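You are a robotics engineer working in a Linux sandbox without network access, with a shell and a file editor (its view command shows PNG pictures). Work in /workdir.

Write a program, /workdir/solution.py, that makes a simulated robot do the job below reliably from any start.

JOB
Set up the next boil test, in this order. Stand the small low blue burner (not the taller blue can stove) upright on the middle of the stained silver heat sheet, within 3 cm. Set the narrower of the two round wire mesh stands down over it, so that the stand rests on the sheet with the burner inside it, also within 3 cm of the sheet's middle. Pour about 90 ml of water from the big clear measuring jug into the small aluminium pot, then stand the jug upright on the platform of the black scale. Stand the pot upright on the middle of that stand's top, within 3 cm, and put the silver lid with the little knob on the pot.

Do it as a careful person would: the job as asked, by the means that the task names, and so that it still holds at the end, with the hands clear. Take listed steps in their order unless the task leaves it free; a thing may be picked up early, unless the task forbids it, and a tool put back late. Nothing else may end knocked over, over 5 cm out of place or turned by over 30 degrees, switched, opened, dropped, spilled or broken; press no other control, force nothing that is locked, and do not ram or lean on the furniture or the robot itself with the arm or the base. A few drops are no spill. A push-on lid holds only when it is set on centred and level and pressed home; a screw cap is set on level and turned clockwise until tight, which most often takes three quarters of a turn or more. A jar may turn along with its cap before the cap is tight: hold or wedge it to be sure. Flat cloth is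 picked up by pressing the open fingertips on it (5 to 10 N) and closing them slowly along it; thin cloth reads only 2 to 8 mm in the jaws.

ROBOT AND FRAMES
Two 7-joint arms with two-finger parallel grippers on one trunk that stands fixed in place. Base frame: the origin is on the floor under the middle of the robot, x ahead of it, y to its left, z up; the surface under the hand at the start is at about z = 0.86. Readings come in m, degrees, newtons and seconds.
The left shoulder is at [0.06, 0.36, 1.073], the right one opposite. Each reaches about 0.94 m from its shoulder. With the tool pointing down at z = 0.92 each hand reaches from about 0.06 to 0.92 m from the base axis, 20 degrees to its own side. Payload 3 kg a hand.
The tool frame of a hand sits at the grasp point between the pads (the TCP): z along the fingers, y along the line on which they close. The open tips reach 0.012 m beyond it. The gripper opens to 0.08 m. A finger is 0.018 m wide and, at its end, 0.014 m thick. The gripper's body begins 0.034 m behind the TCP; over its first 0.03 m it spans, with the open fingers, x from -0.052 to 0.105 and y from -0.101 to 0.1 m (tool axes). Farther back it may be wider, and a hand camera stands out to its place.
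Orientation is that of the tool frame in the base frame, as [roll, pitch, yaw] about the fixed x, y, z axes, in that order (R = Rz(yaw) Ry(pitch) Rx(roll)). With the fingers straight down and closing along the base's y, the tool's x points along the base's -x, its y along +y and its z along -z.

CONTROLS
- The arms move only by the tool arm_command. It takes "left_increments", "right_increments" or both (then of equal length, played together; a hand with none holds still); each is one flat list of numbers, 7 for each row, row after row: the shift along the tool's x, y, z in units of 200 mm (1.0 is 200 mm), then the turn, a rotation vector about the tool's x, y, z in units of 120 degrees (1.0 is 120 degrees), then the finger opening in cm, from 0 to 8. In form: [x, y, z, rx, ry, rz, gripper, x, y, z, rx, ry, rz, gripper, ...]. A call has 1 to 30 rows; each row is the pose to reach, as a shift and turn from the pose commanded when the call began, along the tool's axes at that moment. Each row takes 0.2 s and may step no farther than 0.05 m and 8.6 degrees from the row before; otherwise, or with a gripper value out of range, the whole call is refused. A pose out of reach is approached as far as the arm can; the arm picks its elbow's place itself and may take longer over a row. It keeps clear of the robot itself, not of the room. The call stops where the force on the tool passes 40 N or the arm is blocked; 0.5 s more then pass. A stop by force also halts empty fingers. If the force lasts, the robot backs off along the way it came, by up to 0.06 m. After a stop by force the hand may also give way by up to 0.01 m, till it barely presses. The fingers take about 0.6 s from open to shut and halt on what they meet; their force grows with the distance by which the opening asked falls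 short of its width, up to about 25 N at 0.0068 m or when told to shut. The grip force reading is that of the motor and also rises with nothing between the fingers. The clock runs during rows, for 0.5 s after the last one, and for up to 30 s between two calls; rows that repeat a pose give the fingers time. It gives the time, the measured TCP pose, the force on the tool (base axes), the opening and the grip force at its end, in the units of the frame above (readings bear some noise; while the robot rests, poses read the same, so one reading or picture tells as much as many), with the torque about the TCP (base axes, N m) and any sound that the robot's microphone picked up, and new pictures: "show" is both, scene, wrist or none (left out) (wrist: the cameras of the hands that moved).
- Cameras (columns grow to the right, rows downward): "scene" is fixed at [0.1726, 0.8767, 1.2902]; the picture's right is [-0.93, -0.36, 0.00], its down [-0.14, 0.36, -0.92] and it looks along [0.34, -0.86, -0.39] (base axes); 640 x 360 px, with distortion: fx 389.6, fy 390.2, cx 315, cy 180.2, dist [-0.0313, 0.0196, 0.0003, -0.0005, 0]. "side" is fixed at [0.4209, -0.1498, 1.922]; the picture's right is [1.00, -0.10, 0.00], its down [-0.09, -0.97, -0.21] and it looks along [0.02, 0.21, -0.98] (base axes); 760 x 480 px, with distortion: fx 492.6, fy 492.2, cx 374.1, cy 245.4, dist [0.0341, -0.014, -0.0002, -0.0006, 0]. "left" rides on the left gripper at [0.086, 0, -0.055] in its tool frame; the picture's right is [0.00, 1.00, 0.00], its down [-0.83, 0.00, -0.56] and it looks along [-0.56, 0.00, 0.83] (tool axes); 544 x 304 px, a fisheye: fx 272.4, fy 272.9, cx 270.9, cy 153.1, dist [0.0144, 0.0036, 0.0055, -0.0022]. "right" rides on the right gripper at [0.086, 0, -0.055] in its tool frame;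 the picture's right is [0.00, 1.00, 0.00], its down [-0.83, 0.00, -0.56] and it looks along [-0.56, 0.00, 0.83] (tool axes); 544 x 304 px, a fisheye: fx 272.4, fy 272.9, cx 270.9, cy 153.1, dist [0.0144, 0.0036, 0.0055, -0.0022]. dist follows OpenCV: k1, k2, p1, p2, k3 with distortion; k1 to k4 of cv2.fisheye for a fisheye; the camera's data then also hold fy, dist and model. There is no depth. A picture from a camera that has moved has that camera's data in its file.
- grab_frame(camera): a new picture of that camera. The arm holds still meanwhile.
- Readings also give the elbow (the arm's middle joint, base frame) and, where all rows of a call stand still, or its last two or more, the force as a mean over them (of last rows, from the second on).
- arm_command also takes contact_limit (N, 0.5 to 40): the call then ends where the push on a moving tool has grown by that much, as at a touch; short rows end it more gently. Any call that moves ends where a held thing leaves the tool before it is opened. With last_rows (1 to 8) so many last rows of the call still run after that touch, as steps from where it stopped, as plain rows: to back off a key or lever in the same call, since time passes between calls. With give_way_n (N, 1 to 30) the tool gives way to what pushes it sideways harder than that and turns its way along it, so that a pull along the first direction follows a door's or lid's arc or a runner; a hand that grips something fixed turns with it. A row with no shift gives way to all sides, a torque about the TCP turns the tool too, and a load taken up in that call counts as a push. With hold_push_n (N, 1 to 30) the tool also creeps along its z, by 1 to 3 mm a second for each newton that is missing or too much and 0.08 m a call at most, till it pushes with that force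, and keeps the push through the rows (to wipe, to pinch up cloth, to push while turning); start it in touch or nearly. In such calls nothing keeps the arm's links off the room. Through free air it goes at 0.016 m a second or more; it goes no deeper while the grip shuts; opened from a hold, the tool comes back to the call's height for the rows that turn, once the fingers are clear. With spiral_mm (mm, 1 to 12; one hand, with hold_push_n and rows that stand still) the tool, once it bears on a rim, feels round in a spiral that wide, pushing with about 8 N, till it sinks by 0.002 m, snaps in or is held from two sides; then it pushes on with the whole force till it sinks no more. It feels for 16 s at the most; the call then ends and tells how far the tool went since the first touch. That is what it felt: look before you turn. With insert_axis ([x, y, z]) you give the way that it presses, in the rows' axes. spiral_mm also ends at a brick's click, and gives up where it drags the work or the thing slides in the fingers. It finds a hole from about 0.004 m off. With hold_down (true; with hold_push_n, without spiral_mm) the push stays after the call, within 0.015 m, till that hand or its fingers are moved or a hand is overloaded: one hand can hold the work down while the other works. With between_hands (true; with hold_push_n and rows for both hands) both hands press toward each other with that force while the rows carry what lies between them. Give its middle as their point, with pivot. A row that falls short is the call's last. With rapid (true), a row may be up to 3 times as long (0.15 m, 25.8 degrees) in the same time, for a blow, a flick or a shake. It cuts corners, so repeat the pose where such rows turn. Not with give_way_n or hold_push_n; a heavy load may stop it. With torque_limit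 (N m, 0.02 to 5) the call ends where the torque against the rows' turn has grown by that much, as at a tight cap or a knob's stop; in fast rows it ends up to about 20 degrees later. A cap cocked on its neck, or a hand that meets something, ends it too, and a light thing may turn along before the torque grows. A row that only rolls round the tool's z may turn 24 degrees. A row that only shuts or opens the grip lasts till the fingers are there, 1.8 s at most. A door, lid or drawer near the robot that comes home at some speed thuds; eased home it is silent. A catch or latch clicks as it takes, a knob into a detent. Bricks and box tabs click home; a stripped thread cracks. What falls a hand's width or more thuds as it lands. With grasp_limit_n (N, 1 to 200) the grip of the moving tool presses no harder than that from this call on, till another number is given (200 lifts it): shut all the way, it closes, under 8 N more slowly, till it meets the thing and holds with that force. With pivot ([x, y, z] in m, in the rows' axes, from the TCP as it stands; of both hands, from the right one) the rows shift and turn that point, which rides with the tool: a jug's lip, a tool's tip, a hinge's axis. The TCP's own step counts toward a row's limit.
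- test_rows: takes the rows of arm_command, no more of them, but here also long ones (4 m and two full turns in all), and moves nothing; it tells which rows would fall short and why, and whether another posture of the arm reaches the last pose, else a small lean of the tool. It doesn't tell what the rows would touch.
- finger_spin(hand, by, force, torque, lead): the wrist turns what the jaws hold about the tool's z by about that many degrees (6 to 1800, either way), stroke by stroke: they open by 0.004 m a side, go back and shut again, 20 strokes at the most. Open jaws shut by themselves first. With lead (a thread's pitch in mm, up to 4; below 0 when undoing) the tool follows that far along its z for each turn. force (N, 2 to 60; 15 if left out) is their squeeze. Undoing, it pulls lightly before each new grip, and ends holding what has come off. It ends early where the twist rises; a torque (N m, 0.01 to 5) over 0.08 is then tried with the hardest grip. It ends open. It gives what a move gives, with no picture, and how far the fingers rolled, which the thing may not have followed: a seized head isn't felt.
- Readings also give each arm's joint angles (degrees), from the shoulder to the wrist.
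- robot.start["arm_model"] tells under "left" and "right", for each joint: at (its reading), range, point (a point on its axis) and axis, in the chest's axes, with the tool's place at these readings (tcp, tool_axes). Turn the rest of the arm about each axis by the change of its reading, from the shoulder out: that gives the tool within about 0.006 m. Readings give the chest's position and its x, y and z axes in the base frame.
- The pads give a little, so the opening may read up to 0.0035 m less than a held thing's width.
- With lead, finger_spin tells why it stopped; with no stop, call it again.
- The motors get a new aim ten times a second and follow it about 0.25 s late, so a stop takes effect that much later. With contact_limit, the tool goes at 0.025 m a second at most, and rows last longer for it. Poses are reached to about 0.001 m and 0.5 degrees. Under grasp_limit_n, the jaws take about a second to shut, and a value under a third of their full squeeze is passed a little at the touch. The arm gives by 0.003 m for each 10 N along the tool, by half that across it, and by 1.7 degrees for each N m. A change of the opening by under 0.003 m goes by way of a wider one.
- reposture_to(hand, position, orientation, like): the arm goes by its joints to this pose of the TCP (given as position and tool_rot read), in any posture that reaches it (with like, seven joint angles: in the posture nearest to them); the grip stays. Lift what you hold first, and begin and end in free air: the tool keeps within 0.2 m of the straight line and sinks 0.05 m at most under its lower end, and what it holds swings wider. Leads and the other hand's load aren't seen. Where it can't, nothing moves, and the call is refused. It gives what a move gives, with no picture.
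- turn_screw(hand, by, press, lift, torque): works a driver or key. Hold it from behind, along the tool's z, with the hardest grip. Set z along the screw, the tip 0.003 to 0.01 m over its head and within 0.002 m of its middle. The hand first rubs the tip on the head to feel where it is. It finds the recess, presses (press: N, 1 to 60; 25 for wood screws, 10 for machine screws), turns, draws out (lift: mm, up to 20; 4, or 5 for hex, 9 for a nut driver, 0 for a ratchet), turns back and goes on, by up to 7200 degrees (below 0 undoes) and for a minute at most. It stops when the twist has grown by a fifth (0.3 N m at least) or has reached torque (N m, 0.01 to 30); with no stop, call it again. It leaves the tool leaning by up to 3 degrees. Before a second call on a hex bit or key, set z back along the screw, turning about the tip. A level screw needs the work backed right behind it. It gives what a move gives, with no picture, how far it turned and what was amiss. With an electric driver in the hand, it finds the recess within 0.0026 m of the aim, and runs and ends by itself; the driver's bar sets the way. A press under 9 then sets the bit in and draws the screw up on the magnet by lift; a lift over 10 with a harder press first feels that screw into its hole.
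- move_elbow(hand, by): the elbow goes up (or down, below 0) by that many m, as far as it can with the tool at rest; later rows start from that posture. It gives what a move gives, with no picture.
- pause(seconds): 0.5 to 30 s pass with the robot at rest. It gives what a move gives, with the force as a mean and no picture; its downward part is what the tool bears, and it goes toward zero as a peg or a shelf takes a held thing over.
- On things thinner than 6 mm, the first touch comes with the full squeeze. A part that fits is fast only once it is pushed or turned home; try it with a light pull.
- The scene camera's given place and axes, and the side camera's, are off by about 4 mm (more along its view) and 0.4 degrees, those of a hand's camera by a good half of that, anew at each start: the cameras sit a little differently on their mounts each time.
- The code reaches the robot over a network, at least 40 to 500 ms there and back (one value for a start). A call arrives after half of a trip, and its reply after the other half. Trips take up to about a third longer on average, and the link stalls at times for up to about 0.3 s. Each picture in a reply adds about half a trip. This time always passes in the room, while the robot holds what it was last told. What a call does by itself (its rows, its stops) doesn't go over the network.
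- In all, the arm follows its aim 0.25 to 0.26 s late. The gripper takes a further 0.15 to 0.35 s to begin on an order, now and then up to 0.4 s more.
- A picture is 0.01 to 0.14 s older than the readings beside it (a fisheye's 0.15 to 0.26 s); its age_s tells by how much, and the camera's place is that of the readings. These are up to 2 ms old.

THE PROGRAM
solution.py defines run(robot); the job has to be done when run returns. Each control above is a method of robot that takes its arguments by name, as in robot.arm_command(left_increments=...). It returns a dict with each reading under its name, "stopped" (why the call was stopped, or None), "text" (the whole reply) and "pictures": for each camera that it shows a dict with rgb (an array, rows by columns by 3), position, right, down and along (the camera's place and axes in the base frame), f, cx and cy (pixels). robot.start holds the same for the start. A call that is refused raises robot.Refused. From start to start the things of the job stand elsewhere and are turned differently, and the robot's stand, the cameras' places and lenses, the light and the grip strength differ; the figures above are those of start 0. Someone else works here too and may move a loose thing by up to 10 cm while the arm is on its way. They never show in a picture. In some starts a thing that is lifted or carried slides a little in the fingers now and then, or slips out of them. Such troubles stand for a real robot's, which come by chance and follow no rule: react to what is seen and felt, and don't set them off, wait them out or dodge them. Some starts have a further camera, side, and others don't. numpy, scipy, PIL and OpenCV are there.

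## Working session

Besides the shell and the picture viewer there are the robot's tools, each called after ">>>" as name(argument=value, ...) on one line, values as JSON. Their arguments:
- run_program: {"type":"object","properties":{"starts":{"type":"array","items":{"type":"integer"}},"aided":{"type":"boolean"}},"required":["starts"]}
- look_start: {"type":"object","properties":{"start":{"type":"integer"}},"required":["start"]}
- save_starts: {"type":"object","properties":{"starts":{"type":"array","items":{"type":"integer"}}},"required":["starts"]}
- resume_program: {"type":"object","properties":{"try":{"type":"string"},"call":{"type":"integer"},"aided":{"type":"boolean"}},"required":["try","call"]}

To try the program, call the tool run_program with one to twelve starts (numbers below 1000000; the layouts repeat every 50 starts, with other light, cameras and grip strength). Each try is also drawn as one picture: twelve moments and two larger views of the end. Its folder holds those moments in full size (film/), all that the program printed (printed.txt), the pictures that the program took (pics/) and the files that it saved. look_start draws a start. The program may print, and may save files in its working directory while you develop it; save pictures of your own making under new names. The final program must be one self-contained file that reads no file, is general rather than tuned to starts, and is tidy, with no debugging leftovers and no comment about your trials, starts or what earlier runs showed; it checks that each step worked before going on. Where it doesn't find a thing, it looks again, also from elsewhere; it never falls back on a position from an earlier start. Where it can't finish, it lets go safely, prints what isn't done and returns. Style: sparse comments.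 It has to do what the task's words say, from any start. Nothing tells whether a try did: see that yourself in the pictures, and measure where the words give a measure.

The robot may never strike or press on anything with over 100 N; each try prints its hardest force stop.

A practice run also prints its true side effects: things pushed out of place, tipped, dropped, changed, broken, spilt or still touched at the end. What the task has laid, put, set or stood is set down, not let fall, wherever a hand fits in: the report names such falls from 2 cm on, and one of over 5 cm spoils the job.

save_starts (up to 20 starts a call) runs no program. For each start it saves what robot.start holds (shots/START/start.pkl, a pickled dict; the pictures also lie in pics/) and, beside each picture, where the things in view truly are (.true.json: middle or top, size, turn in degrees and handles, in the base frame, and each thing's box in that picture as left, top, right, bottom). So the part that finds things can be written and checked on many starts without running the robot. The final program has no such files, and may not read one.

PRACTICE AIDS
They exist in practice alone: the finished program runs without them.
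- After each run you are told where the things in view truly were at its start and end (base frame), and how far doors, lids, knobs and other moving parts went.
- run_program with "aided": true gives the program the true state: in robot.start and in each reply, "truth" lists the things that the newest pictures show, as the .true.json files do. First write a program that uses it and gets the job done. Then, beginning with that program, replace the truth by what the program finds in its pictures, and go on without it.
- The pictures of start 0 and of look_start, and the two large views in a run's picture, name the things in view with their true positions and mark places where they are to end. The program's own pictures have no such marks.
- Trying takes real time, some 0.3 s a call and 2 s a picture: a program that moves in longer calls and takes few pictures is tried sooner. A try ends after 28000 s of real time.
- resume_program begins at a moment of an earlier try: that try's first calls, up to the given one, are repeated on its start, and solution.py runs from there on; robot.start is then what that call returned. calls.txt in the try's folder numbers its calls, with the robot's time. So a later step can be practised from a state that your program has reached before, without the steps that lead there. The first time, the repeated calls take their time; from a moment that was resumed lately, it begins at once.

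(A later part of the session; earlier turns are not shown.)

```bash
cd /workdir/dev; sed -n '/== place_pot/,$p' ../runs/033_start54/dbg.txt | sed 's#/[0-9]* # #' | cut -c1-200 | grep -v "  fit.*tilt [0-9]* $" | head -40;  sed -n '/set_down lid/,$p' ../runs/033_start54/dbg.txt | sed 's#/[0-9]* # #' | cut -c1-150 | sed -n 8,24p; echo; sed -n '/== place_lid/,$p' ../runs/033_start86/dbg.txt | sed 's#/[0-9]* # #' | cut -c1-200 | grep -v " pic "
```

```text
504 == place_pot
515 pic 31 look<hold<place_pot
519 pic 32 look<hold<place_pot
527 fingers 0 0.0622 None
530 pic 33 regard_load<hold<place_pot
530   fit pot 0.66 shift [-2.7 -2.9 -2. ] err [-3.3 -2.1 -1.2] -8d tilt 0 [-0.9  3.1]
537 pic 34 regard_load<look<peek
537   fit pot 0.71 shift [-2.3 -3.1 -3. ] err [-3.7 -2.2 -1.7] -8d tilt 0 [-0.9  3.7]
537 set_down pot [734.3 179.4 899. ] -25
541 pic 35 regard_load<set_down<g
541   fit pot 0.72 shift [-1.4 -2.5 -3.7] err [-2.9 -1.9 -2.6] -8d tilt 0 [0.1 3.2]
547 fingers 0.08 0.0802 None
550 pic 36 look<set_down<g
550 == place_lid
558 pic 37 look<hold<fetch
563 pic 38 look<hold<fetch
571 fingers 0 0.015 None
574 pic 39 regard_load<hold<fetch
574   fit lid 0.78 shift [0. 0. 0.] err [-0.3  0.5  0.4] tilt 0 [0. 0.]
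581 pic 40 regard_load<look<peek
581   fit lid 0.73 shift [ 0.7 -1.8 -0.2] err [ 0.5 -1.4  1.4] tilt 8 [-9.5 -2.2]
581 set_down lid [736.  178.8 956. ] 10
584 pic 41 regard_load<set_down<g
584   fit lid 0.70 shift [-0.2  0.3 -0. ] err [0.  1.4 0.1] tilt 1 [1.3 0.4]
595 PUSH 2 [0.7424, 0.1781, 0.9759] [-0.3, -0.5, 2.1] [([0.736, 0.178, 0.88], 0), ([0.74, 0.175, 0.927], 0), ([0.736, 0.178, 0.966], 2)]
597 fingers 0.04 0.0391 None
600    MOVED small mesh pot stand [0.735, 0.179, 0.88] -> [0.737, 0.176, 0.88] -64.0 0
600    MOVED aluminium pot [0.74, 0.174, 0.928] -> [0.741, 0.169, 0.928] -127.0 0
600    MOVED aluminium pot lid [0.736, 0.177, 0.98] -> [0.737, 0.172, 0.966] -143.0 2
600 pic 42 look<set_down<g
600 == place_lid
603 pic 43 look<hold<fetch
606 pic 44 look<hold<fetch
614 fingers 0 0.0148 None
617 pic 45 regard_load<hold<fetch
617   fit lid 0.70 shift [-0.5 -0.   0.1] err [-0.3  0.5  0.6] tilt 3 [1.5 0.8]
621 pic 46 regard_load<look<peek
621   fit lid 0.72 shift [-0.6  0.8  1. ] err [0.1 0.3 0.6] tilt 3 [3.7 0.8]
621 set_down lid [736.7 173.9 956. ] -15
624 pic 47 regard_load<set_down<g
597 fingers 0.04 0.0391 None
600    MOVED small mesh pot stand [0.735, 0.179, 0.88] -> [0.737, 0.176, 0.88] -64.0 0
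600    MOVED aluminium pot [0.74, 0.174, 0.928] -> [0.741, 0.169, 0.928] -127.0 0
600    MOVED aluminium pot lid [0.736, 0.177, 0.98] -> [0.737, 0.172, 0.966] -143.0 2
600 pic 42 look<set_down<g
600   fit lid 0.75 shift [ 0.3 -5.7  0. ] err [-0.6  1.1  0.5] tilt 2 
600 == place_lid
603 pic 43 look<hold<fetch
603   fit lid 0.70 shift [0.  0.2 0. ] err [-0.6  1.3  0.5] tilt 2 
606 pic 44 look<hold<fetch
606   fit lid 0.72 shift [-0.5  0.2  0. ] err [-1.1  1.4  0.5] tilt 2 
614 fingers 0 0.0148 None
617 pic 45 regard_load<hold<fetch
617   fit lid 0.69 shift [ 1.1 -1.   0.3] err [0.3 0.5 0.5] tilt 3 
617   fit lid 0.53 shift [ 1.1 -1.3 -3.8] err [  0.3   0.2 -14.6] tilt 3 
617   fit lid 0.52 shift [ 1.4 -1.3  7. ] err [  0.5   0.2 -14.8] tilt 3 
617   fit lid 0.70 shift [-0.5 -0.   0.1] err [-0.3  0.5  0.6] tilt 3 [1.5 0.8]

546 == place_lid
553   fit lid 0.80 shift [ 0.6 -0.3  0. ] err [ 1.2 -0.5  0.5] tilt 0 
558   fit lid 0.80 shift [-0.  -0.4  0. ] err [ 1.1 -1.   0.5] tilt 0 
566 fingers 0 0.0148 None
569   fit lid 0.73 shift [-0.7 -0.5 -0. ] err [ 1.4 -0.2 -0.2] tilt 0 
569   fit lid 0.66 shift [-0.3 -0.5 10.5] err [ 1.8 -0.2 -0.7] tilt 0 
569   fit lid 0.42 shift [ 5.1 -1.7 13.3] err [ 7.1 -1.4 -8.9] tilt 0 
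569   fit lid 0.74 shift [0.  0.  0.1] err [ 1.4 -0.1 -0.2] tilt 0 [-1.5  0.7]
576   fit lid 0.70 shift [ 0.4 -0.2 -0.2] err [ 1.2 -0.5 -0.2] tilt 0 
576   fit lid 0.63 shift [ 0.5 -0.3 10.6] err [ 1.3 -0.6 -0.5] tilt 0 
576   fit lid 0.46 shift [ 0.8 -0.5 21. ] err [ 1.7 -0.8 -1. ] tilt 0 
576   fit lid 0.70 shift [-0.1  0.   0.1] err [ 1.1 -0.5 -0.1] tilt 0 [-0.3  0.7]
576   fit pot 0.66 shift [-0.1 -0.6  0. ] err [-0.1 -0.8  0.3] -2d tilt 0 
576 set_down lid [683.8 127.9 956. ] -30
580   fit lid 0.63 shift [-0.1  0.1  0.4] err [ 1.4 -0.4 -0.1] tilt 0 
580   fit lid 0.56 shift [-0.5  0.2 11.1] err [ 1.  -0.2 -0.4] tilt 0 
580   fit lid 0.45 shift [0.3 0.9 6.4] err [  1.8   0.4 -16.1] tilt 0 
580   fit lid 0.64 shift [-0.3  0.2  0.2] err [ 1.1 -0.2  0. ] tilt 0 [ 0. -1.]
592 PUSH 2 [0.6824, 0.1277, 0.9782] [0.8, 0.0, 0.9] [([0.686, 0.128, 0.88], 0), ([0.69, 0.127, 0.928], 0), ([0.681, 0.129, 0.967], 4)]
594 fingers 0.04 0.0395 None
598    MOVED aluminium pot lid [0.684, 0.126, 0.981] -> [0.681, 0.129, 0.967] -85.0 5
598   fit lid 0.62 shift [-1.7  0.5  0. ] err [ 1.1 -0.6 -0.5] tilt 5 
601 end water 88.2 setbacks ['the jug has slid down in the fingers ']
```

```bash
cd /workdir/dev; wc -l core.py view.py fit.py eyes.py job.py; cat job.py
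```

```text
  279 core.py
  137 view.py
  181 fit.py
   91 eyes.py
  589 job.py
 1277 total


# The job

@dataclass
class Grip:
    """Where the fingers take a thing, how wide it is there, and their opening and squeeze."""
    height: float
    width: float
    opening: float
    force: float
    out: float = 0.0
    around: float = 0.0
    flare: float = 0.0

    def spot(self, thing):
        return thing.base + self.out * heading(thing.yaw + self.around) + self.height * UP

    def axes(self, thing, yaw, pitch):
        return turn(heading(thing.yaw + self.around + 90), self.flare) @ down(yaw, pitch)


GRIPS = {
    'burner': Grip(0.017, 0.048, 0.072, 20),
    'stand': Grip(0.036, 0.055, 0.070, 10),
    'pot': Grip(0.042, 0.062, 0.080, 20),
    'lid': Grip(0.023, 0.014, 0.040, 15),
    'jug': Grip(0.115, 0.0035, 0.036, 200, out=0.0567, around=34, flare=3.4),
}
HOVER = 0.065
YAWS = np.arange(-240, 130, 5.0)
JUG_LIP = np.array([-0.0725, 0.0, 0.145])
JUG_SKIN = np.concatenate([[JUG_LIP], ring(0.018, 0), ring(0.035, 0),
                           *(ring(0.051 + 0.06 * z, z) for z in np.linspace(0, 0.145, 15))])
WATER = 90.0
NEWTONS_PER_ML = 0.00981
ML_PER_DEGREE = 19.5
BRIM = 58.3  # the full jug does not run below this tilt
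TILTS = np.arange(0, 78, 0.1)


def aim(target, distance, yaw, pitch):
    """The hand's pose that has its camera look at the target."""
    camera = np.array([0.086, 0, -0.055]) + distance * np.array([-0.56, 0, 0.83])
    return target - down(yaw, pitch) @ camera, yaw, pitch


class Job:
    def __init__(self, robot):
        self.robot = robot
        self.left, self.right = Arm(robot, 'left'), Arm(robot, 'right')
        self.eyes = Eyes(robot)
        self.things, self.origins, self.missing = {}, {}, set()
        self.overview = []
        self.water, self.full_weight = 0.0, None
        self.surveyed = self.poured = False

    @property
    def middle(self):
        return self.eyes.sheet.base

    def others(self, *names):
        return [t for t in self.things.values() if t.name not in names]

    def last_stood(self, name):
        return self.things.get(name) or self.origins[name][0]

    # Moving about

    def travel(self, arm, p, yaw, pitch=0, gap=0.015):
        """Goes to a pose; a load stays as low as the things on the way allow, an empty hand keeps well above them."""
        points, step, margin = hand_points(arm.read('opening')), 0.035, 0.0
        if arm.load:
            here, axes = arm.measured()
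            points, step = np.concatenate([points, (arm.carried().outline() - here) @ axes]), 0.02
        elif apart(p, arm.p) > 0.1:
            margin = 0.08
        R, spin = arm.level(yaw) if arm.load else down(yaw, pitch), yaw - arm.yaw
        shares = np.linspace(0, 1, 50)
        sweep = np.array([points @ ((1 - s) * arm.R + s * turn(UP, -spin) @ R).T @ turn(UP, spin * s).T
                          + arm.p + (p - arm.p) * s for s in shares])
        rise = headroom(sweep, self.others(), gap, margin)
        z = np.max(rise + arm.p[2] + (p[2] - arm.p[2]) * shares) if rise.max() > 0 else 0
        if z > arm.p[2]:
            arm.move(at(arm.p, z), step=step)
        z = max(z, p[2], min(arm.p[2], p[2] + margin))
        arm.move(at(p, z), R, yaw, step=step)
        if z > p[2]:
            arm.move(p, step=0.02, contact_limit=8)

    def park(self, arm):
        p = np.array([0.36, 0.42 if arm is self.left else -0.42, 1.16])
        if norm(arm.p - p) > 0.02:
            self.travel(arm, p, 0)

    def use(self, arm, name=None):
        """Gets the other arm out of the way and frees the hands of all but the named thing."""
        other = self.right if arm is self.left else self.left
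        self.put_back(other)
        self.park(other)
        if arm.load and arm.load.name != name:
            self.put_back(arm)

    def room(self, name, spots, yaws, opening):
        """Rates the left hand's yaws at each grip spot by the room round the hand and its wrist's travel."""
        points = np.array([hand_points(opening) @ down(yaw).T for yaw in yaws])
        gaps = clearance(points + spots[:, None, None], self.others(name))
        wrist = abs(self.left.wrist_angle(yaws, spots[:, None]))
        return np.where(wrist < 150, np.minimum(gaps, 0.02) - 2e-5 * wrist, -1)

    def roomy_yaw(self, name, base, near, yaws=YAWS, opening=None):
        grip = GRIPS[name]
        rating = self.room(name, base[None] + grip.height * UP, yaws, opening or grip.opening)[0]
        return yaws[np.argmax(rating - 4e-5 * abs(yaws - near))]

    def free_spots(self, name):
        """Empty, level places in front of the sheet's middle, and how well the left hand gets at them."""
        x, y = np.meshgrid(np.arange(-0.34, -0.05, 0.015), np.arange(-0.36, 0.25, 0.015))
        spots = self.middle + np.stack([x, y, 0 * x], -1).reshape(-1, 3)
        spots[:, 2] = self.eyes.surface(spots)
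        reach = apart(spots, SHOULDERS['left'])
        spots = spots[(reach > 0.36) & (reach < 0.72) & (apart(spots, self.middle) > 0.13)]
        spots = spots[(self.eyes.inset(spots) > 0.038) | self.eyes.bare(self.overview, spots)]
        gaps = clearance(spots[:, None], self.others(name))
        spots, gaps = spots[gaps > 0.06], gaps[gaps > 0.06]
        if not len(spots):
            raise Trouble(f'there is no room for the {name}')
        room = self.room(name, spots + GRIPS[name].height * UP, YAWS[::3], GRIPS[name].opening)
        return spots, np.percentile(room, 80, axis=1) + 0.3 * np.minimum(gaps, 0.10)

    # Looking

    def look(self, arm, name=None):
        """Takes a picture, measures the named thing in it and notes others that have been moved."""
        view = self.regard_load(arm) if arm.load else self.eyes.view(arm)
        if arm.load and arm.load.name not in ('stand', 'jug'):
            view = view.without(arm.carried().outline())
        for thing in self.others('scale', name):
            stacked = any(apart(thing.base, t.base) < 0.02 for t in self.others(thing.name))
            if not stacked and view.shows(thing.outline()) > 0.9 and norm(view.origin - thing.base) < 0.35:
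                if not self.eyes.confirm([view], thing):
                    self.relocate(view, thing, 1.2)
        if name is None:
            return None
        thing, view = self.things[name], self.sifted(view, name)
        seen = self.eyes.confirm([view], thing)
        if seen:
            self.note(seen)
        elif not self.relocate(view, thing, 1.0):
            self.missing.add(name)
        if name in self.missing:
            raise Again(f'the {name} is not where it was')
        return self.things[name]

    def sifted(self, view, name):
        """The view without the burner if the stand is looked for, since it shows through the mesh."""
        return view.without(self.things['burner'].outline()) if name == 'stand' and 'burner' in self.things else view

    def relocate(self, view, thing, strict):
        """Finds a thing near where it was; to tell which way the jug now points takes more views than this one."""
        seen = self.eyes.seek([view], thing.name, around(thing.base, 0.13), thing.yaw, strict)
        if seen is None:
            return False
        self.note(seen)
        if thing.name == 'jug':
            self.missing.add('jug')
        return True

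    def view_from(self, arm, pose):
        with suppress(OutOfReach):
            self.travel(arm, *pose)
        return self.eyes.view(arm)

    def close_view(self, arm, target, swing):
        p, yaw, pitch = aim(target, 0.28, arm.bearing(target) + swing, -15)
        reach = apart(p, SHOULDERS[arm.side])
        return self.view_from(arm, (p + (np.clip(reach, 0.3, 0.67) - reach) * heading(arm.bearing(p)), yaw, pitch))

    def clues(self, arm, name):
        """Where the thing may be: where it was last, then wherever views from elsewhere suggest."""
        side = 1 if arm is self.left else -1
        if name in self.things:
            yield self.things[name]
        for x, y, yaw in ((0.36, 0.22, 0), (0.62, 0.20, 0), (0.48, 0.05, 0), (0.42, 0.42, -30), (0.60, 0.25, -70)):
            view = self.view_from(arm, (np.array([x, side * y, 1.13]), side * yaw, -12))
            seen = self.eyes.seek([view], name, strict=0.85)
            if seen:
                yield seen

    def search(self, name):
        """Follows up each clue with close views from two sides, and the last known place also from right above."""
        arm, swing = (self.right, 70) if name in ('jug', 'scale') else (self.left, -70)
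        self.use(arm)
        for clue in self.clues(arm, name):
            target = (clue.base + clue.top) / 2
            views = [self.close_view(arm, target, s) for s in (0, swing)]
            seen = self.eyes.confirm(views, clue, 1, trust=1) or self.eyes.seek(views, name, around(target, 0.15))
            if not seen and clue is self.things.get(name):
                view = self.view_from(arm, (clue.top + HOVER * UP, arm.bearing(target) + swing / 2, 0))
                seen = self.eyes.confirm([self.sifted(view, name)], clue, 0.9)
            if seen:
                return self.note(seen)
        raise Trouble(f'the {name} cannot be found')

    def note(self, thing):
        if thing.name == 'sheet':
            self.eyes.sheet = thing
        else:
            self.things[thing.name] = thing
        self.missing.discard(thing.name)
        return thing

    def spot(self, views, name, area=BENCH):
        """Finds a thing in the views; a doubtful find only tells the search where to begin."""
        sure = self.eyes.seek(views, name, area)
        seen = sure or self.eyes.seek(views, name, area, strict=0.8)
        if seen:
            self.note(seen)
        if not sure:
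            self.search(name)

    def survey(self):
        left, right, eyes = self.left, self.right, self.eyes
        right.move([0.36, -0.17, 1.2], down(0, -6), 0)
        left.move([0.35, 0.25, 1.17], down(0, -6), 0)
        lefts, rights = ([eyes.view(arm), eyes.view(Arm(self.robot, arm.side), self.robot.start['pictures'][arm.side])]
                         for arm in (left, right))
        self.spot(lefts + rights, 'sheet')
        self.spot(rights, 'scale')
        self.spot(lefts[:1] + rights, 'jug')
        self.park(left)
        for pose in (aim(self.things['scale'].base + [0, 0.05, 0], 0.3, 60, -10),
                     aim(self.things['jug'].base, 0.36, 0, -28)):
            rights.append(self.view_from(right, pose))
        self.park(right)
        for pose in (aim(self.middle, 0.27, 0, -8), aim(self.middle, 0.25, -80, -8)):
            lefts.append(self.view_from(left, pose))
        for views in (lefts, rights):
            calibrate(views, eyes.surface)
        self.overview = lefts + rights
        for views, thing in ((lefts, eyes.sheet), (rights, self.things['scale']), (rights, self.things['jug'])):
            self.note(eyes.confirm(views, thing, trust=1) or thing)
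        for name in ('pot', 'stand'):
            self.spot(lefts[2:], name, around(self.middle, 0.18))
        for name in ('burner', 'lid'):
            self.spot(lefts + rights[:1], name)
        self.surveyed = True

    # Picking up and setting down

    def slant(self, name):
        """Pitch of the hand that keeps the wrist clear of the shoulder when a thing stands very near it."""
        reach = apart(self.last_stood(name).base, SHOULDERS['left'])
        return -min(260 * (0.31 - reach), 30) if reach < 0.29 and name in ('burner', 'lid') else 0

    def plan_grasp(self, arm, thing, near):
        """The grip and the hand's yaw; the jug is pinched by its wall, on either side of the handle."""
        grip, yaws = GRIPS[thing.name], YAWS
        if thing.name == 'jug':
            yaw = arm.reachable_yaw(thing.yaw + grip.around - 90, thing.base)
            if abs(arm.wrist_angle(yaw, grip.spot(thing))) < 145:
                return grip, yaw
            return replace(grip, around=-grip.around), arm.reachable_yaw(thing.yaw - grip.around + 90, thing.base)
        if thing.name == 'stand':
            yaws = wrap(thing.yaw) + np.array([-360, -180, 0, 180])
        elif thing.name == 'pot':
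            yaws = yaws[abs(wrap(yaws - thing.yaw, 180)) < 40]
        elif self.slant(thing.name):
            yaws = yaws[abs(yaws - arm.bearing(thing.base)) < 25]
        return grip, self.roomy_yaw(thing.name, thing.base, near, yaws)

    def hold(self, arm, name, near=None):
        """Picks the thing up, with the hand's yaw near the given one if there is a choice."""
        self.use(arm, name)
        if arm.load:
            return
        thing, pitch = self.things[name], self.slant(name)
        grip, yaw = self.plan_grasp(arm, thing, arm.bearing(thing.base) if near is None else near)
        arm.opening = grip.opening
        self.missing.add(name)  # till it is seen from above
        self.travel(arm, grip.spot(thing) + HOVER * UP, yaw, pitch)
        for doubt, above in ((0.015, 0.04), (0.003, 0.035)):
            seen = self.look(arm, name)
            spin = wrap(seen.yaw - thing.yaw, 180 if name == 'stand' else 360)
            if abs(spin) > 15 and name == 'jug':
                self.missing.add(name)
            if apart(seen.base, thing.base) > doubt or abs(spin) > 15:
                raise Again(f'the {name} has moved')
            thing, yaw = seen, yaw + spin * (name in ('stand', 'jug'))
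            arm.settle(grip.spot(thing) + above * UP, grip.axes(thing, yaw, pitch), yaw)
        start = arm.p
        if not arm.attempt(start - above * UP, step=0.006, contact_limit=4):
            arm.fingers(0, grip.force)
            if abs(arm.read('opening') - grip.width) < min(0.005, 0.7 * grip.width):
                arm.take(thing)
                self.origins[name] = self.things.pop(name), yaw
                arm.move(arm.p + 0.015 * UP, step=0.006)
                self.regard_load(arm)
                return
            arm.fingers(grip.opening)
        arm.move(start + 0.02 * UP, step=0.012)
        raise Again(f'the fingers missed the {name}')

    def is_empty(self, arm):
        return arm.read('opening') < 0.6 * GRIPS[arm.load.name].width - 0.001

    def write_off_load(self, arm):
        """Marks the load as lost somewhere below the hand, and lifts the hand clear of it."""
        thing = arm.carried()
        tops = [t.top[2] for t in self.others('burner') if apart(t.base, thing.base) < 0.015]
        below = max([*self.eyes.surface([thing.base]), *tops])
        self.things[thing.name] = Thing(thing.name, at(thing.base, below), thing.yaw)
        self.missing.add(thing.name)
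        arm.load = None
        arm.attempt(arm.p + HOVER * UP, step=0.015)

    def regard_load(self, arm):
        """Measures how the load hangs in the hand, and returns the view."""
        view = self.eyes.view(arm)
        if self.is_empty(arm):
            raise Again(f'the {arm.load.name} slipped out')
        thought = arm.carried()
        seen = self.eyes.held(view, thought) or thought
        arm.take(seen)
        if seen.base[2] < thought.base[2] - 0.01:
            raise Again(f'the {seen.name} has slid down in the fingers')
        return view

    def set_down(self, arm, base, yaw, above=0.01, opening=None):
        """Lowers the load till it stands with its base at the given point, and lets go."""
        name = arm.load.name
        self.travel(arm, base - arm.level(yaw) @ arm.load.offset + (above + 0.005) * UP, yaw, gap=0.01)
        for _ in range(3):
            self.regard_load(arm)
            R = arm.level(yaw)
            arm.settle(base - R @ arm.load.offset + above * UP, R)
            start = arm.p
            touched = arm.attempt(start - (above + 0.015) * UP, step=0.003, contact_limit=2)
            if touched and arm.carried().base[2] < base[2] + (0.009 if name == 'jug' else 0.004):
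                break
            arm.move(start + 0.005 * UP, step=0.006)
        else:
            raise Again(f'the {name} does not come to rest')
        if name == 'lid' and base[2] > PLATFORM:
            arm.rub_in()
        self.things[name] = Thing(name, base, arm.carried().yaw)
        arm.load = None
        arm.fingers(opening or GRIPS[name].opening)
        arm.move(arm.p + HOVER * UP, down(yaw), step=0.012)
        self.look(arm, name)

    def put_back(self, arm):
        if arm.load:
            thing, yaw = self.origins[arm.load.name]
            self.set_down(arm, thing.base, yaw)

    def peek(self, arm, name, yaw, beyond, aside=0.0):
        """Brings the load above the named thing, but out of the camera's way, and measures where that stands."""
        thing = self.things[name]
        inward = min((heading(yaw + s) for s in (-90, 90)), key=lambda way: way[0])
        base = thing.top + 0.02 * UP + beyond * heading(yaw) + aside * inward
        self.travel(arm, base - arm.level(yaw) @ arm.load.offset, yaw)
        seen = self.look(arm, name)
        if apart(seen.base, thing.base) > 0.005:
            raise Again(f'the {name} has moved')
        return seen

    # The steps

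    def move_aside(self, name):
        arm = self.left
        self.hold(arm, name)
        spots, rating = self.free_spots(name)
        rating -= 0.05 * apart(spots, arm.p)
        if name == 'pot':
            rating += self.pouring_room(spots, 0.01)
        spot = spots[np.argmax(rating)]
        self.set_down(arm, spot, self.roomy_yaw(name, spot, arm.yaw))

    def fetch(self, name, near=None):
        """Takes a thing with the fingers straight down, if need be after setting it farther out."""
        if self.slant(name):
            self.move_aside(name)
        self.hold(self.left, name, near)

    def pouring_room(self, spots, slack):
        """Rates places for the pot; far below zero where the jug cannot pour into it."""
        fits = ((apart(spots, SHOULDERS['right']) < 0.70 - 2 * slack) & (apart(spots, self.middle) > 0.115 + slack)
                & (spots[..., 0] < self.middle[0] - 0.05 - slack) & (spots[..., 2] < TABLE + 0.01))
        tail = spots - 0.13 * heading(self.right.bearing(spots) - 110)
        return np.where(fits, 0.2 * np.minimum(apart(tail, self.middle), 0.11), -10)

    def place_burner(self):
        arm = self.left
        away = at(self.middle - self.things['stand'].base, 0)
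        if norm(away) < 0.048:
            return self.move_aside('stand')
        spot = self.middle + away / norm(away) * np.clip(0.066 - norm(away), 0, 0.014)
        yaw = self.roomy_yaw('burner', spot, -30, opening=0.06)
        self.fetch('burner', yaw)
        self.travel(arm, spot - 0.02 * heading(yaw) + 0.07 * UP, yaw)
        self.look(arm)
        if clearance(spot[None], self.others()) < 0.03:
            raise Again('the middle of the sheet is not free')
        self.set_down(arm, spot, yaw, opening=0.06)

    def place_stand(self):
        arm = self.left
        self.hold(arm, 'stand')
        self.set_down(arm, self.peek(arm, 'burner', arm.yaw, 0.035).base, arm.yaw, above=0.03)

    def lip(self):
        """The spout's tip in the tool frame. Tipping toward it from the fingers twists the jug little in them."""
        return self.right.load.offset + self.right.load.axes @ JUG_LIP

    def pour_path(self):
        """A pose for each of the tilts: from where the jug hangs till its spout is low over the pot's middle."""
        arm, load, way = self.right, self.right.load, azimuth(self.right.R @ self.lip())
        axes = Rotation.from_rotvec(np.outer(TILTS, heading(way + 90)), degrees=True).as_matrix() @ arm.R
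        raised = np.interp(TILTS, [0, BRIM - 4], [1, 0])
        places = self.things['pot'].base - 0.006 * heading(way) - axes @ self.lip()
        places += np.outer(raised, at(arm.p - places[0], 0))
        skin = places[:, None] + (load.offset + JUG_SKIN @ load.axes.T) @ axes.transpose(0, 2, 1)
        floor = np.interp(raised, [0, 1], [TABLE + 0.028, arm.carried().base[2]])
        heights = np.maximum(headroom(skin, self.others(), 0.017), floor - skin[..., 2].min(1))
        heights = np.max(heights - 0.004 * abs(TILTS - TILTS[:, None]), 1)
        return list(zip(places + heights[:, None] * UP, axes))

    def tip(self, path, tilt, rate):
        """Moves along the path to this tilt, by rate degrees a row, and returns the tilt measured."""
        arm = self.right
        start = angle(path[0][1], arm.R)
        tilts = np.linspace(start, tilt, int(abs(tilt - start) / rate) + 2)[1:]
        stopped = arm.follow([path[np.argmin(abs(TILTS - t))] for t in tilts])
        if stopped:
            raise Again(f'the pour was cut short: {stopped}')
        return angle(path[0][1], arm.measured()[1])

    def splash(self, path, goal):
        """Creeps on till the measured tilt is at the goal, lets the water run, and eases off."""
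        for tilt in np.arange(goal - 0.3, goal + 1.5, 0.2):
            if self.tip(path, tilt, 0.25) > goal - 0.15:
                break
        self.right.pause(2)
        reached = angle(path[0][1], self.right.measured()[1])
        self.tip(path, tilt - 2.5, 0.5)
        return reached

    def gauge(self):
        """Weighs the jug to learn how much has left it."""
        arm = self.right
        weight = arm.weigh(60 if self.full_weight else 90)
        if self.is_empty(arm):
            raise Again('the jug slipped out')
        self.full_weight = self.full_weight or weight
        self.water = max(self.full_weight - weight, 0) / NEWTONS_PER_ML
        self.poured = self.water > WATER - 8
        self.eyes.models['jug'] = jug_model(self.water)

    def measure_out(self, path):
        """Pours by splashes, each reckoned from the weight after the last."""
        tilt = BRIM + self.water / ML_PER_DEGREE
        self.tip(path, tilt, 2.2)
        while not self.poured:
            goal = tilt + (WATER - self.water) / ML_PER_DEGREE
            if goal > TILTS[-1] - 2:
                raise Trouble('the jug gives too little water')
            tilt = self.splash(path, goal)
            self.gauge()

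    def pour(self):
        arm = self.right
        self.hold(arm, 'jug')
        pot = self.things['pot']
        yaw = arm.reachable_yaw(arm.bearing(pot.base) - 110 - azimuth(down(0) @ self.lip()), pot.base)
        beside = np.sign(arm.load.offset[1]) * heading(yaw + 90)
        self.travel(arm, pot.base + 0.215 * UP + 0.04 * beside - 0.02 * heading(yaw), yaw)
        self.gauge()
        if apart(self.look(arm, 'pot').base, pot.base) > 0.006:
            raise Again('the pot has moved')
        if not self.poured:
            path = self.pour_path()
            try:
                self.measure_out(path)
            finally:
                self.tip(path, 0, 2.0)

    def place_jug(self):
        arm, scale = self.right, self.things['scale']
        self.hold(arm, 'jug')
        yaws = YAWS + 120
        yaws = yaws[abs(arm.wrist_angle(yaws, scale.base)) < 130]
        self.set_down(arm, scale.base, yaws[np.argmin(abs(yaws - arm.yaw))])

    def place_pot(self):
        arm = self.left
        self.hold(arm, 'pot')
        yaw = self.roomy_yaw('pot', self.middle + 0.037 * UP, arm.yaw)
        self.set_down(arm, self.peek(arm, 'stand', yaw, 0.02, 0.07).top, yaw)

    def place_lid(self):
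        arm = self.left
        self.fetch('lid')
        yaw = np.clip(arm.yaw, -60, 30)
        self.set_down(arm, self.peek(arm, 'pot', yaw, 0.03, 0.03).base + 0.057 * UP, yaw)

    def stands(self, name, place, within):
        thing = self.things.get(name)
        return thing is not None and apart(thing.base, place) < within and abs(thing.base[2] - place[2]) < 0.006

    def to_do(self):
        """What is left of the job, in order."""
        burner, stand, pot = map(self.last_stood, ('burner', 'stand', 'pot'))
        steps = [
            ('moving the pot aside', lambda: self.move_aside('pot'),
             self.poured or ('pot' in self.things and self.pouring_room(pot.base, 0) > -1)),
            ('the burner on the sheet', self.place_burner, self.stands('burner', self.middle, 0.022)),
            ('the stand over the burner', self.place_stand,
             self.stands('stand', burner.base, 0.012) and self.stands('stand', self.middle, 0.026)),
            ('the water in the pot', self.pour, self.poured),
            ('the jug on the scale', self.place_jug, self.stands('jug', self.things['scale'].base, 0.012)),
            ('the pot on the stand', self.place_pot, self.stands('pot', stand.top, 0.006)),
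            ('the lid on the pot', self.place_lid, self.stands('lid', pot.top, 0.004))]
        return [(label, step) for label, step, done in steps if not done]

    def work(self):
        setbacks = 0
        for _ in range(30):
            try:
                if not self.surveyed:
                    self.survey()
                elif self.missing:
                    self.search(min(self.missing))
                elif self.to_do():
                    self.to_do()[0][1]()
                else:
                    return
                setbacks = 0
            except Again as reason:
                print(f'Trying again: {reason}')
                setbacks += 1
                self.recover(regrip=setbacks % 4 == 0)
        raise Trouble('too many attempts failed')

    def recover(self, regrip):
        for arm in (self.left, self.right):
            if arm.load:
                arm.pause(2)
                if self.is_empty(arm):
                    self.write_off_load(arm)
                elif regrip:
                    self.let_go(arm)
            elif arm.reading.get('stopped'):
                arm.attempt(arm.p + HOVER * UP, step=0.015)

    def let_go(self, arm):
        """Stands the load back where it came from, or else straight below."""
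        try:
            self.put_back(arm)
        except Again:
            if arm.load:
                if not self.is_empty(arm):
                    arm.attempt(arm.p + (TABLE - 0.01 - arm.carried().base[2]) * UP, step=0.004, contact_limit=2)
                    arm.fingers(GRIPS[arm.load.name].opening)
                self.write_off_load(arm)

    def withdraw(self):
        for action in (self.let_go, self.park):
            for arm in (self.left, self.right):
                try:
                    action(arm)
                except (Again, Trouble, self.robot.Refused) as reason:
                    print(f'The {arm.side} arm could not withdraw: {reason}')

    def report(self):
        undone = [label for label, _ in self.to_do()] if self.surveyed else ['all steps']
        undone += [f'finding the {name} again' for name in sorted(self.missing)]
        print('Not done: ' + '; '.join(undone) if undone else 'The boil test is set up.')
        print(f'Water poured, by weight: {self.water:.0f} ml')


def run(robot):
    job = Job(robot)
    try:
        job.work()
    except Exception as reason:
        print(f'Stopped: {reason}')
    job.withdraw()
    job.report()
```

```bash
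cd /workdir/dev; cat core.py
```

```text
"""Sets up the boil test: burner, mesh stand, 90 ml of water, jug on the scale, pot and lid."""
from contextlib import suppress
from copy import copy
from dataclasses import dataclass, field, replace

import cv2
import numpy as np
from scipy.optimize import least_squares
from scipy.spatial.transform import Rotation

TABLE = 0.86
SHEET = TABLE + 0.002
PLATFORM = TABLE + 0.018
UP = np.array([0.0, 0.0, 1.0])
SHOULDERS = {'left': np.array([0.06, 0.36]), 'right': np.array([0.06, -0.36])}


    """A step did not go as planned and has to be thought over."""


class OutOfReach(Again):
    """The arm went as far as it could."""


class Trouble(Exception):
    """The job cannot go on."""


# Geometry

def norm(v):
    return np.linalg.norm(v, axis=-1)


def apart(a, b):
    return norm(a[..., :2] - b[..., :2])


def heading(degrees):
    a = np.radians(degrees)
    return np.stack([np.cos(a), np.sin(a), 0 * a], -1)


def azimuth(v):
    return np.degrees(np.arctan2(v[..., 1], v[..., 0]))


def wrap(degrees, period=360):
    return (degrees + period / 2) % period - period / 2


def turn(axis, degrees):
    return Rotation.from_rotvec(np.asarray(axis, float) * degrees, degrees=True).as_matrix()


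def angle(R, S):
    return np.degrees(Rotation.from_matrix(R.T @ S).magnitude())


def down(yaw, pitch=0):
    """Tool axes with the fingers down, swung toward the heading yaw by pitch."""
    return turn(UP, yaw) @ turn([0, 1, 0], -pitch) @ np.diag([-1.0, 1.0, -1.0])


def at(point, z):
    return np.array([point[0], point[1], z])


def ring(r, z, count=24):
    return r * heading(np.arange(count) * 360 / count) + z * UP


# Upright cylinders that cover each thing: (distance from its axis along its heading, radius, height)
COLUMNS = {
    'burner': [(0, 0.025, 0.022)],
    'lid': [(0, 0.034, 0.021)],
    'pot': [(0, 0.034, 0.059), (0.042, 0.009, 0.050)],
    'stand': [(-0.0075, 0.028, 0.037), (0.0075, 0.028, 0.037)],
    'jug': [(0, 0.060, 0.145), (0.085, 0.020, 0.145), (-0.060, 0.014, 0.145)],
    'scale': [(0, 0.085, 0.0), (-0.047, 0.085, 0.0)],
    'sheet': [(0, 0.1, 0.0)],
}


@dataclass
class Thing:
    name: str
    base: np.ndarray
    yaw: float = 0.0
    lean: np.ndarray = field(default_factory=lambda: np.zeros(2))

    @property
    def pose(self):
        return np.array([*self.base, self.yaw, *self.lean])

    @property
    def axes(self):
        return turn([*self.lean, 0], 1) @ turn(UP, self.yaw)

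    @property
    def top(self):
        return self.base + COLUMNS[self.name][0][2] * UP

    def columns(self):
        return [(self.base + out * heading(self.yaw), r, h) for out, r, h in COLUMNS[self.name]]

    def outline(self):
        local = [[out, 0, 0] + ring(r, z) for out, r, h in COLUMNS[self.name] for z in (0, h)]
        return self.base + np.concatenate(local) @ self.axes.T


def posed(name, pose):
    return Thing(name, pose[:3], pose[3], pose[4:])


def hand_points(opening):
    """Points on the fingers, body, camera and wrist in the tool frame."""
    half = opening / 2
    finger = [(half, 0.012), (half + 0.014, 0.012), (half + 0.024, -0.015)]
    points = [(x, s * y, z) for x in (-0.009, 0.009) for s in (-1, 1) for y, z in finger]
    points += [(x, y, -0.034) for x in (-0.024, 0.024) for y in np.linspace(-0.102, 0.102, 9)]
    points += [(x, y, -0.045) for x in (-0.053, 0.07, 0.11) for y in (-0.018, 0.018)]
    return np.concatenate([points, ring(0.06, -0.09, 8)])


def clearance(points, things, margin=0.0):
    """Least gap between points (last two axes) and things that are widened by margin."""
    gap = np.ones(points.shape[:-2])
    for thing in things:
        for foot, r, h in thing.columns():
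            each = np.maximum(apart(points, foot) - r - margin, points[..., 2] - foot[2] - h)
            gap = np.minimum(gap, each.min(-1))
    return gap


def headroom(points, things, gap, margin=0.0):
    """How far points (last two axes) have to rise to pass over the things by gap."""
    rise = np.full(points.shape[:-2], -1.0)
    for thing in things:
        for foot, r, h in thing.columns():
            each = np.where(apart(points, foot) < r + gap + margin, foot[2] + h + gap - points[..., 2], -1)
            rise = np.maximum(rise, each.max(-1))
    return rise


# The arms

@dataclass
class Load:
    """A held thing: its base and axes in the tool frame."""
    name: str
    offset: np.ndarray
    axes: np.ndarray


class Arm:
    """One arm, moved by poses in the base frame."""

    def __init__(self, robot, side):
        self.robot, self.side = robot, side
        self.reading = robot.start
        self.opening = 0.08
        self.load = None
        self.stops = 0
        self.p, self.R = self.measured()
        self.yaw = self.reachable_yaw(azimuth(-self.R[:, 0]), self.p)

    def read(self, name):
        return np.array(self.reading[f'{self.side}_{name}'])

    def measured(self):
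        return self.read('position'), Rotation.from_euler('xyz', self.read('tool_rot'), degrees=True).as_matrix()

    def bearing(self, point):
        return azimuth(point[..., :2] - SHOULDERS[self.side])

    def wrist_angle(self, yaw, point):
        """Last joint's angle from the middle of its range, with the fingers down."""
        return (yaw - self.bearing(point)) * (1 if self.side == 'left' else -1) + 45

    def reachable_yaw(self, yaw, point):
        return min((wrap(yaw) + k for k in (-360, 0, 360)), key=lambda a: abs(self.wrist_angle(a, point)))

    def take(self, thing):
        here, axes = self.measured()
        self.load = Load(thing.name, axes.T @ (thing.base - here), axes.T @ thing.axes)

    def carried(self):
        here, axes = self.measured()
        own = axes @ self.load.axes
        lean = np.degrees(np.arcsin([-own[1, 2], own[0, 2]]))
        return Thing(self.load.name, here + axes @ self.load.offset, azimuth(own[:, 0]), lean)

    def level(self, yaw):
        """Tool axes at this yaw that hold the load upright."""
        up = down(yaw) @ self.load.axes[:, 2]
        return Rotation.align_vectors([UP], [up])[0].as_matrix() @ down(yaw)

    def rows(self, poses):
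        rows = []
        for p, R in poses:
            spin = Rotation.from_matrix(self.R.T @ R).as_rotvec(degrees=True)
            rows += [*(self.R.T @ (p - self.p) / 0.2), *(spin / 120), 100 * self.opening]
        return {f'{self.side}_increments': [float(v) for v in rows]}

    def follow(self, poses, **options):
        """Runs through the poses and returns why it stopped short, or None."""
        for first in range(0, len(poses), 30):
            part = poses[first:first + 30]
            self.reading = self.robot.arm_command(**self.rows(part), **options)
            self.p, self.R = part[-1]
            here, axes = self.measured()
            stopped = self.reading['stopped']
            if not stopped and (norm(here - self.p) > 0.012 or angle(axes, self.R) > 4):
                stopped = 'fell short'
            if stopped:
                self.p, self.R = here, axes
                return stopped
        return None

    def attempt(self, p=None, R=None, yaw=None, step=0.035, swing=7.0, **options):
        """Straight move that eases in and out; with yaw, the wrist turns to it the way that its range allows."""
        p = self.p if p is None else np.asarray(p, float)
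        spin = 0.0 if yaw is None else yaw - self.yaw
        if R is None:
            R = self.R if yaw is None else down(yaw)
        rest = Rotation.from_matrix(self.R.T @ turn(UP, -spin) @ R).as_rotvec(degrees=True)
        rows = max(norm(p - self.p) / step, (abs(spin) + norm(rest)) / swing)
        count = np.arange(1, int(rows) + 4)
        speed = np.minimum(1, np.minimum(count, count[::-1]) / 3)
        while speed.sum() < rows:
            speed = np.insert(speed, len(speed) // 2, 1.0)
        shares = np.cumsum(speed) / speed.sum()
        poses = [(self.p + (p - self.p) * s, turn(UP, spin * s) @ self.R @ turn(rest, s)) for s in shares]
        stopped = self.follow(poses, **options)
        if stopped:
            spin *= shares[np.argmin([angle(S, self.R) + 1e3 * norm(q - self.p) for q, S in poses])]
        self.yaw += spin
        return stopped

    def move(self, *args, **options):
        stopped = self.attempt(*args, **options)
        if stopped == 'fell short':
            raise OutOfReach(f'the {self.side} arm fell short')
        if stopped:
            self.stops += 1
            raise (Again if self.stops < 5 else Trouble)(f'the {self.side} arm stopped: {stopped}')

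    def settle(self, p, R=None, yaw=None):
        """Creeps to the pose until the measured one agrees."""
        R = self.R if R is None else R
        self.move(p, R, yaw, step=0.01, swing=4)
        for _ in range(2):
            here, axes = self.measured()
            if apart(here, p) < 0.0006 and angle(axes, R) < 0.6:
                break
            self.move(self.p + 0.6 * (p - here), R @ axes.T @ self.R, step=0.01)

    def rub_in(self):
        """Circles under a light push, so that a lid's skirt finds the opening."""
        radii = np.interp(np.arange(30), [0, 5, 22, 27], [0, 0.002, 0.002, 0])
        self.follow([(self.p + r * heading(30 * k), self.R) for k, r in enumerate(radii)], hold_push_n=2)
        self.p = self.measured()[0]

    def fingers(self, opening, force=200):
        self.opening = opening
        self.follow([(self.p, self.R)] * 6, grasp_limit_n=force)

    def pause(self, seconds):
        self.reading = self.robot.pause(seconds=seconds)

    def weigh(self, seconds):
        """What the hand bears; only a long mean of the force resolves a few millilitres."""
        weights = []
        for _ in range(seconds // 30):
            self.pause(30)
            weights.append(-self.read('mean force')[2])
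        return np.mean(weights)
```

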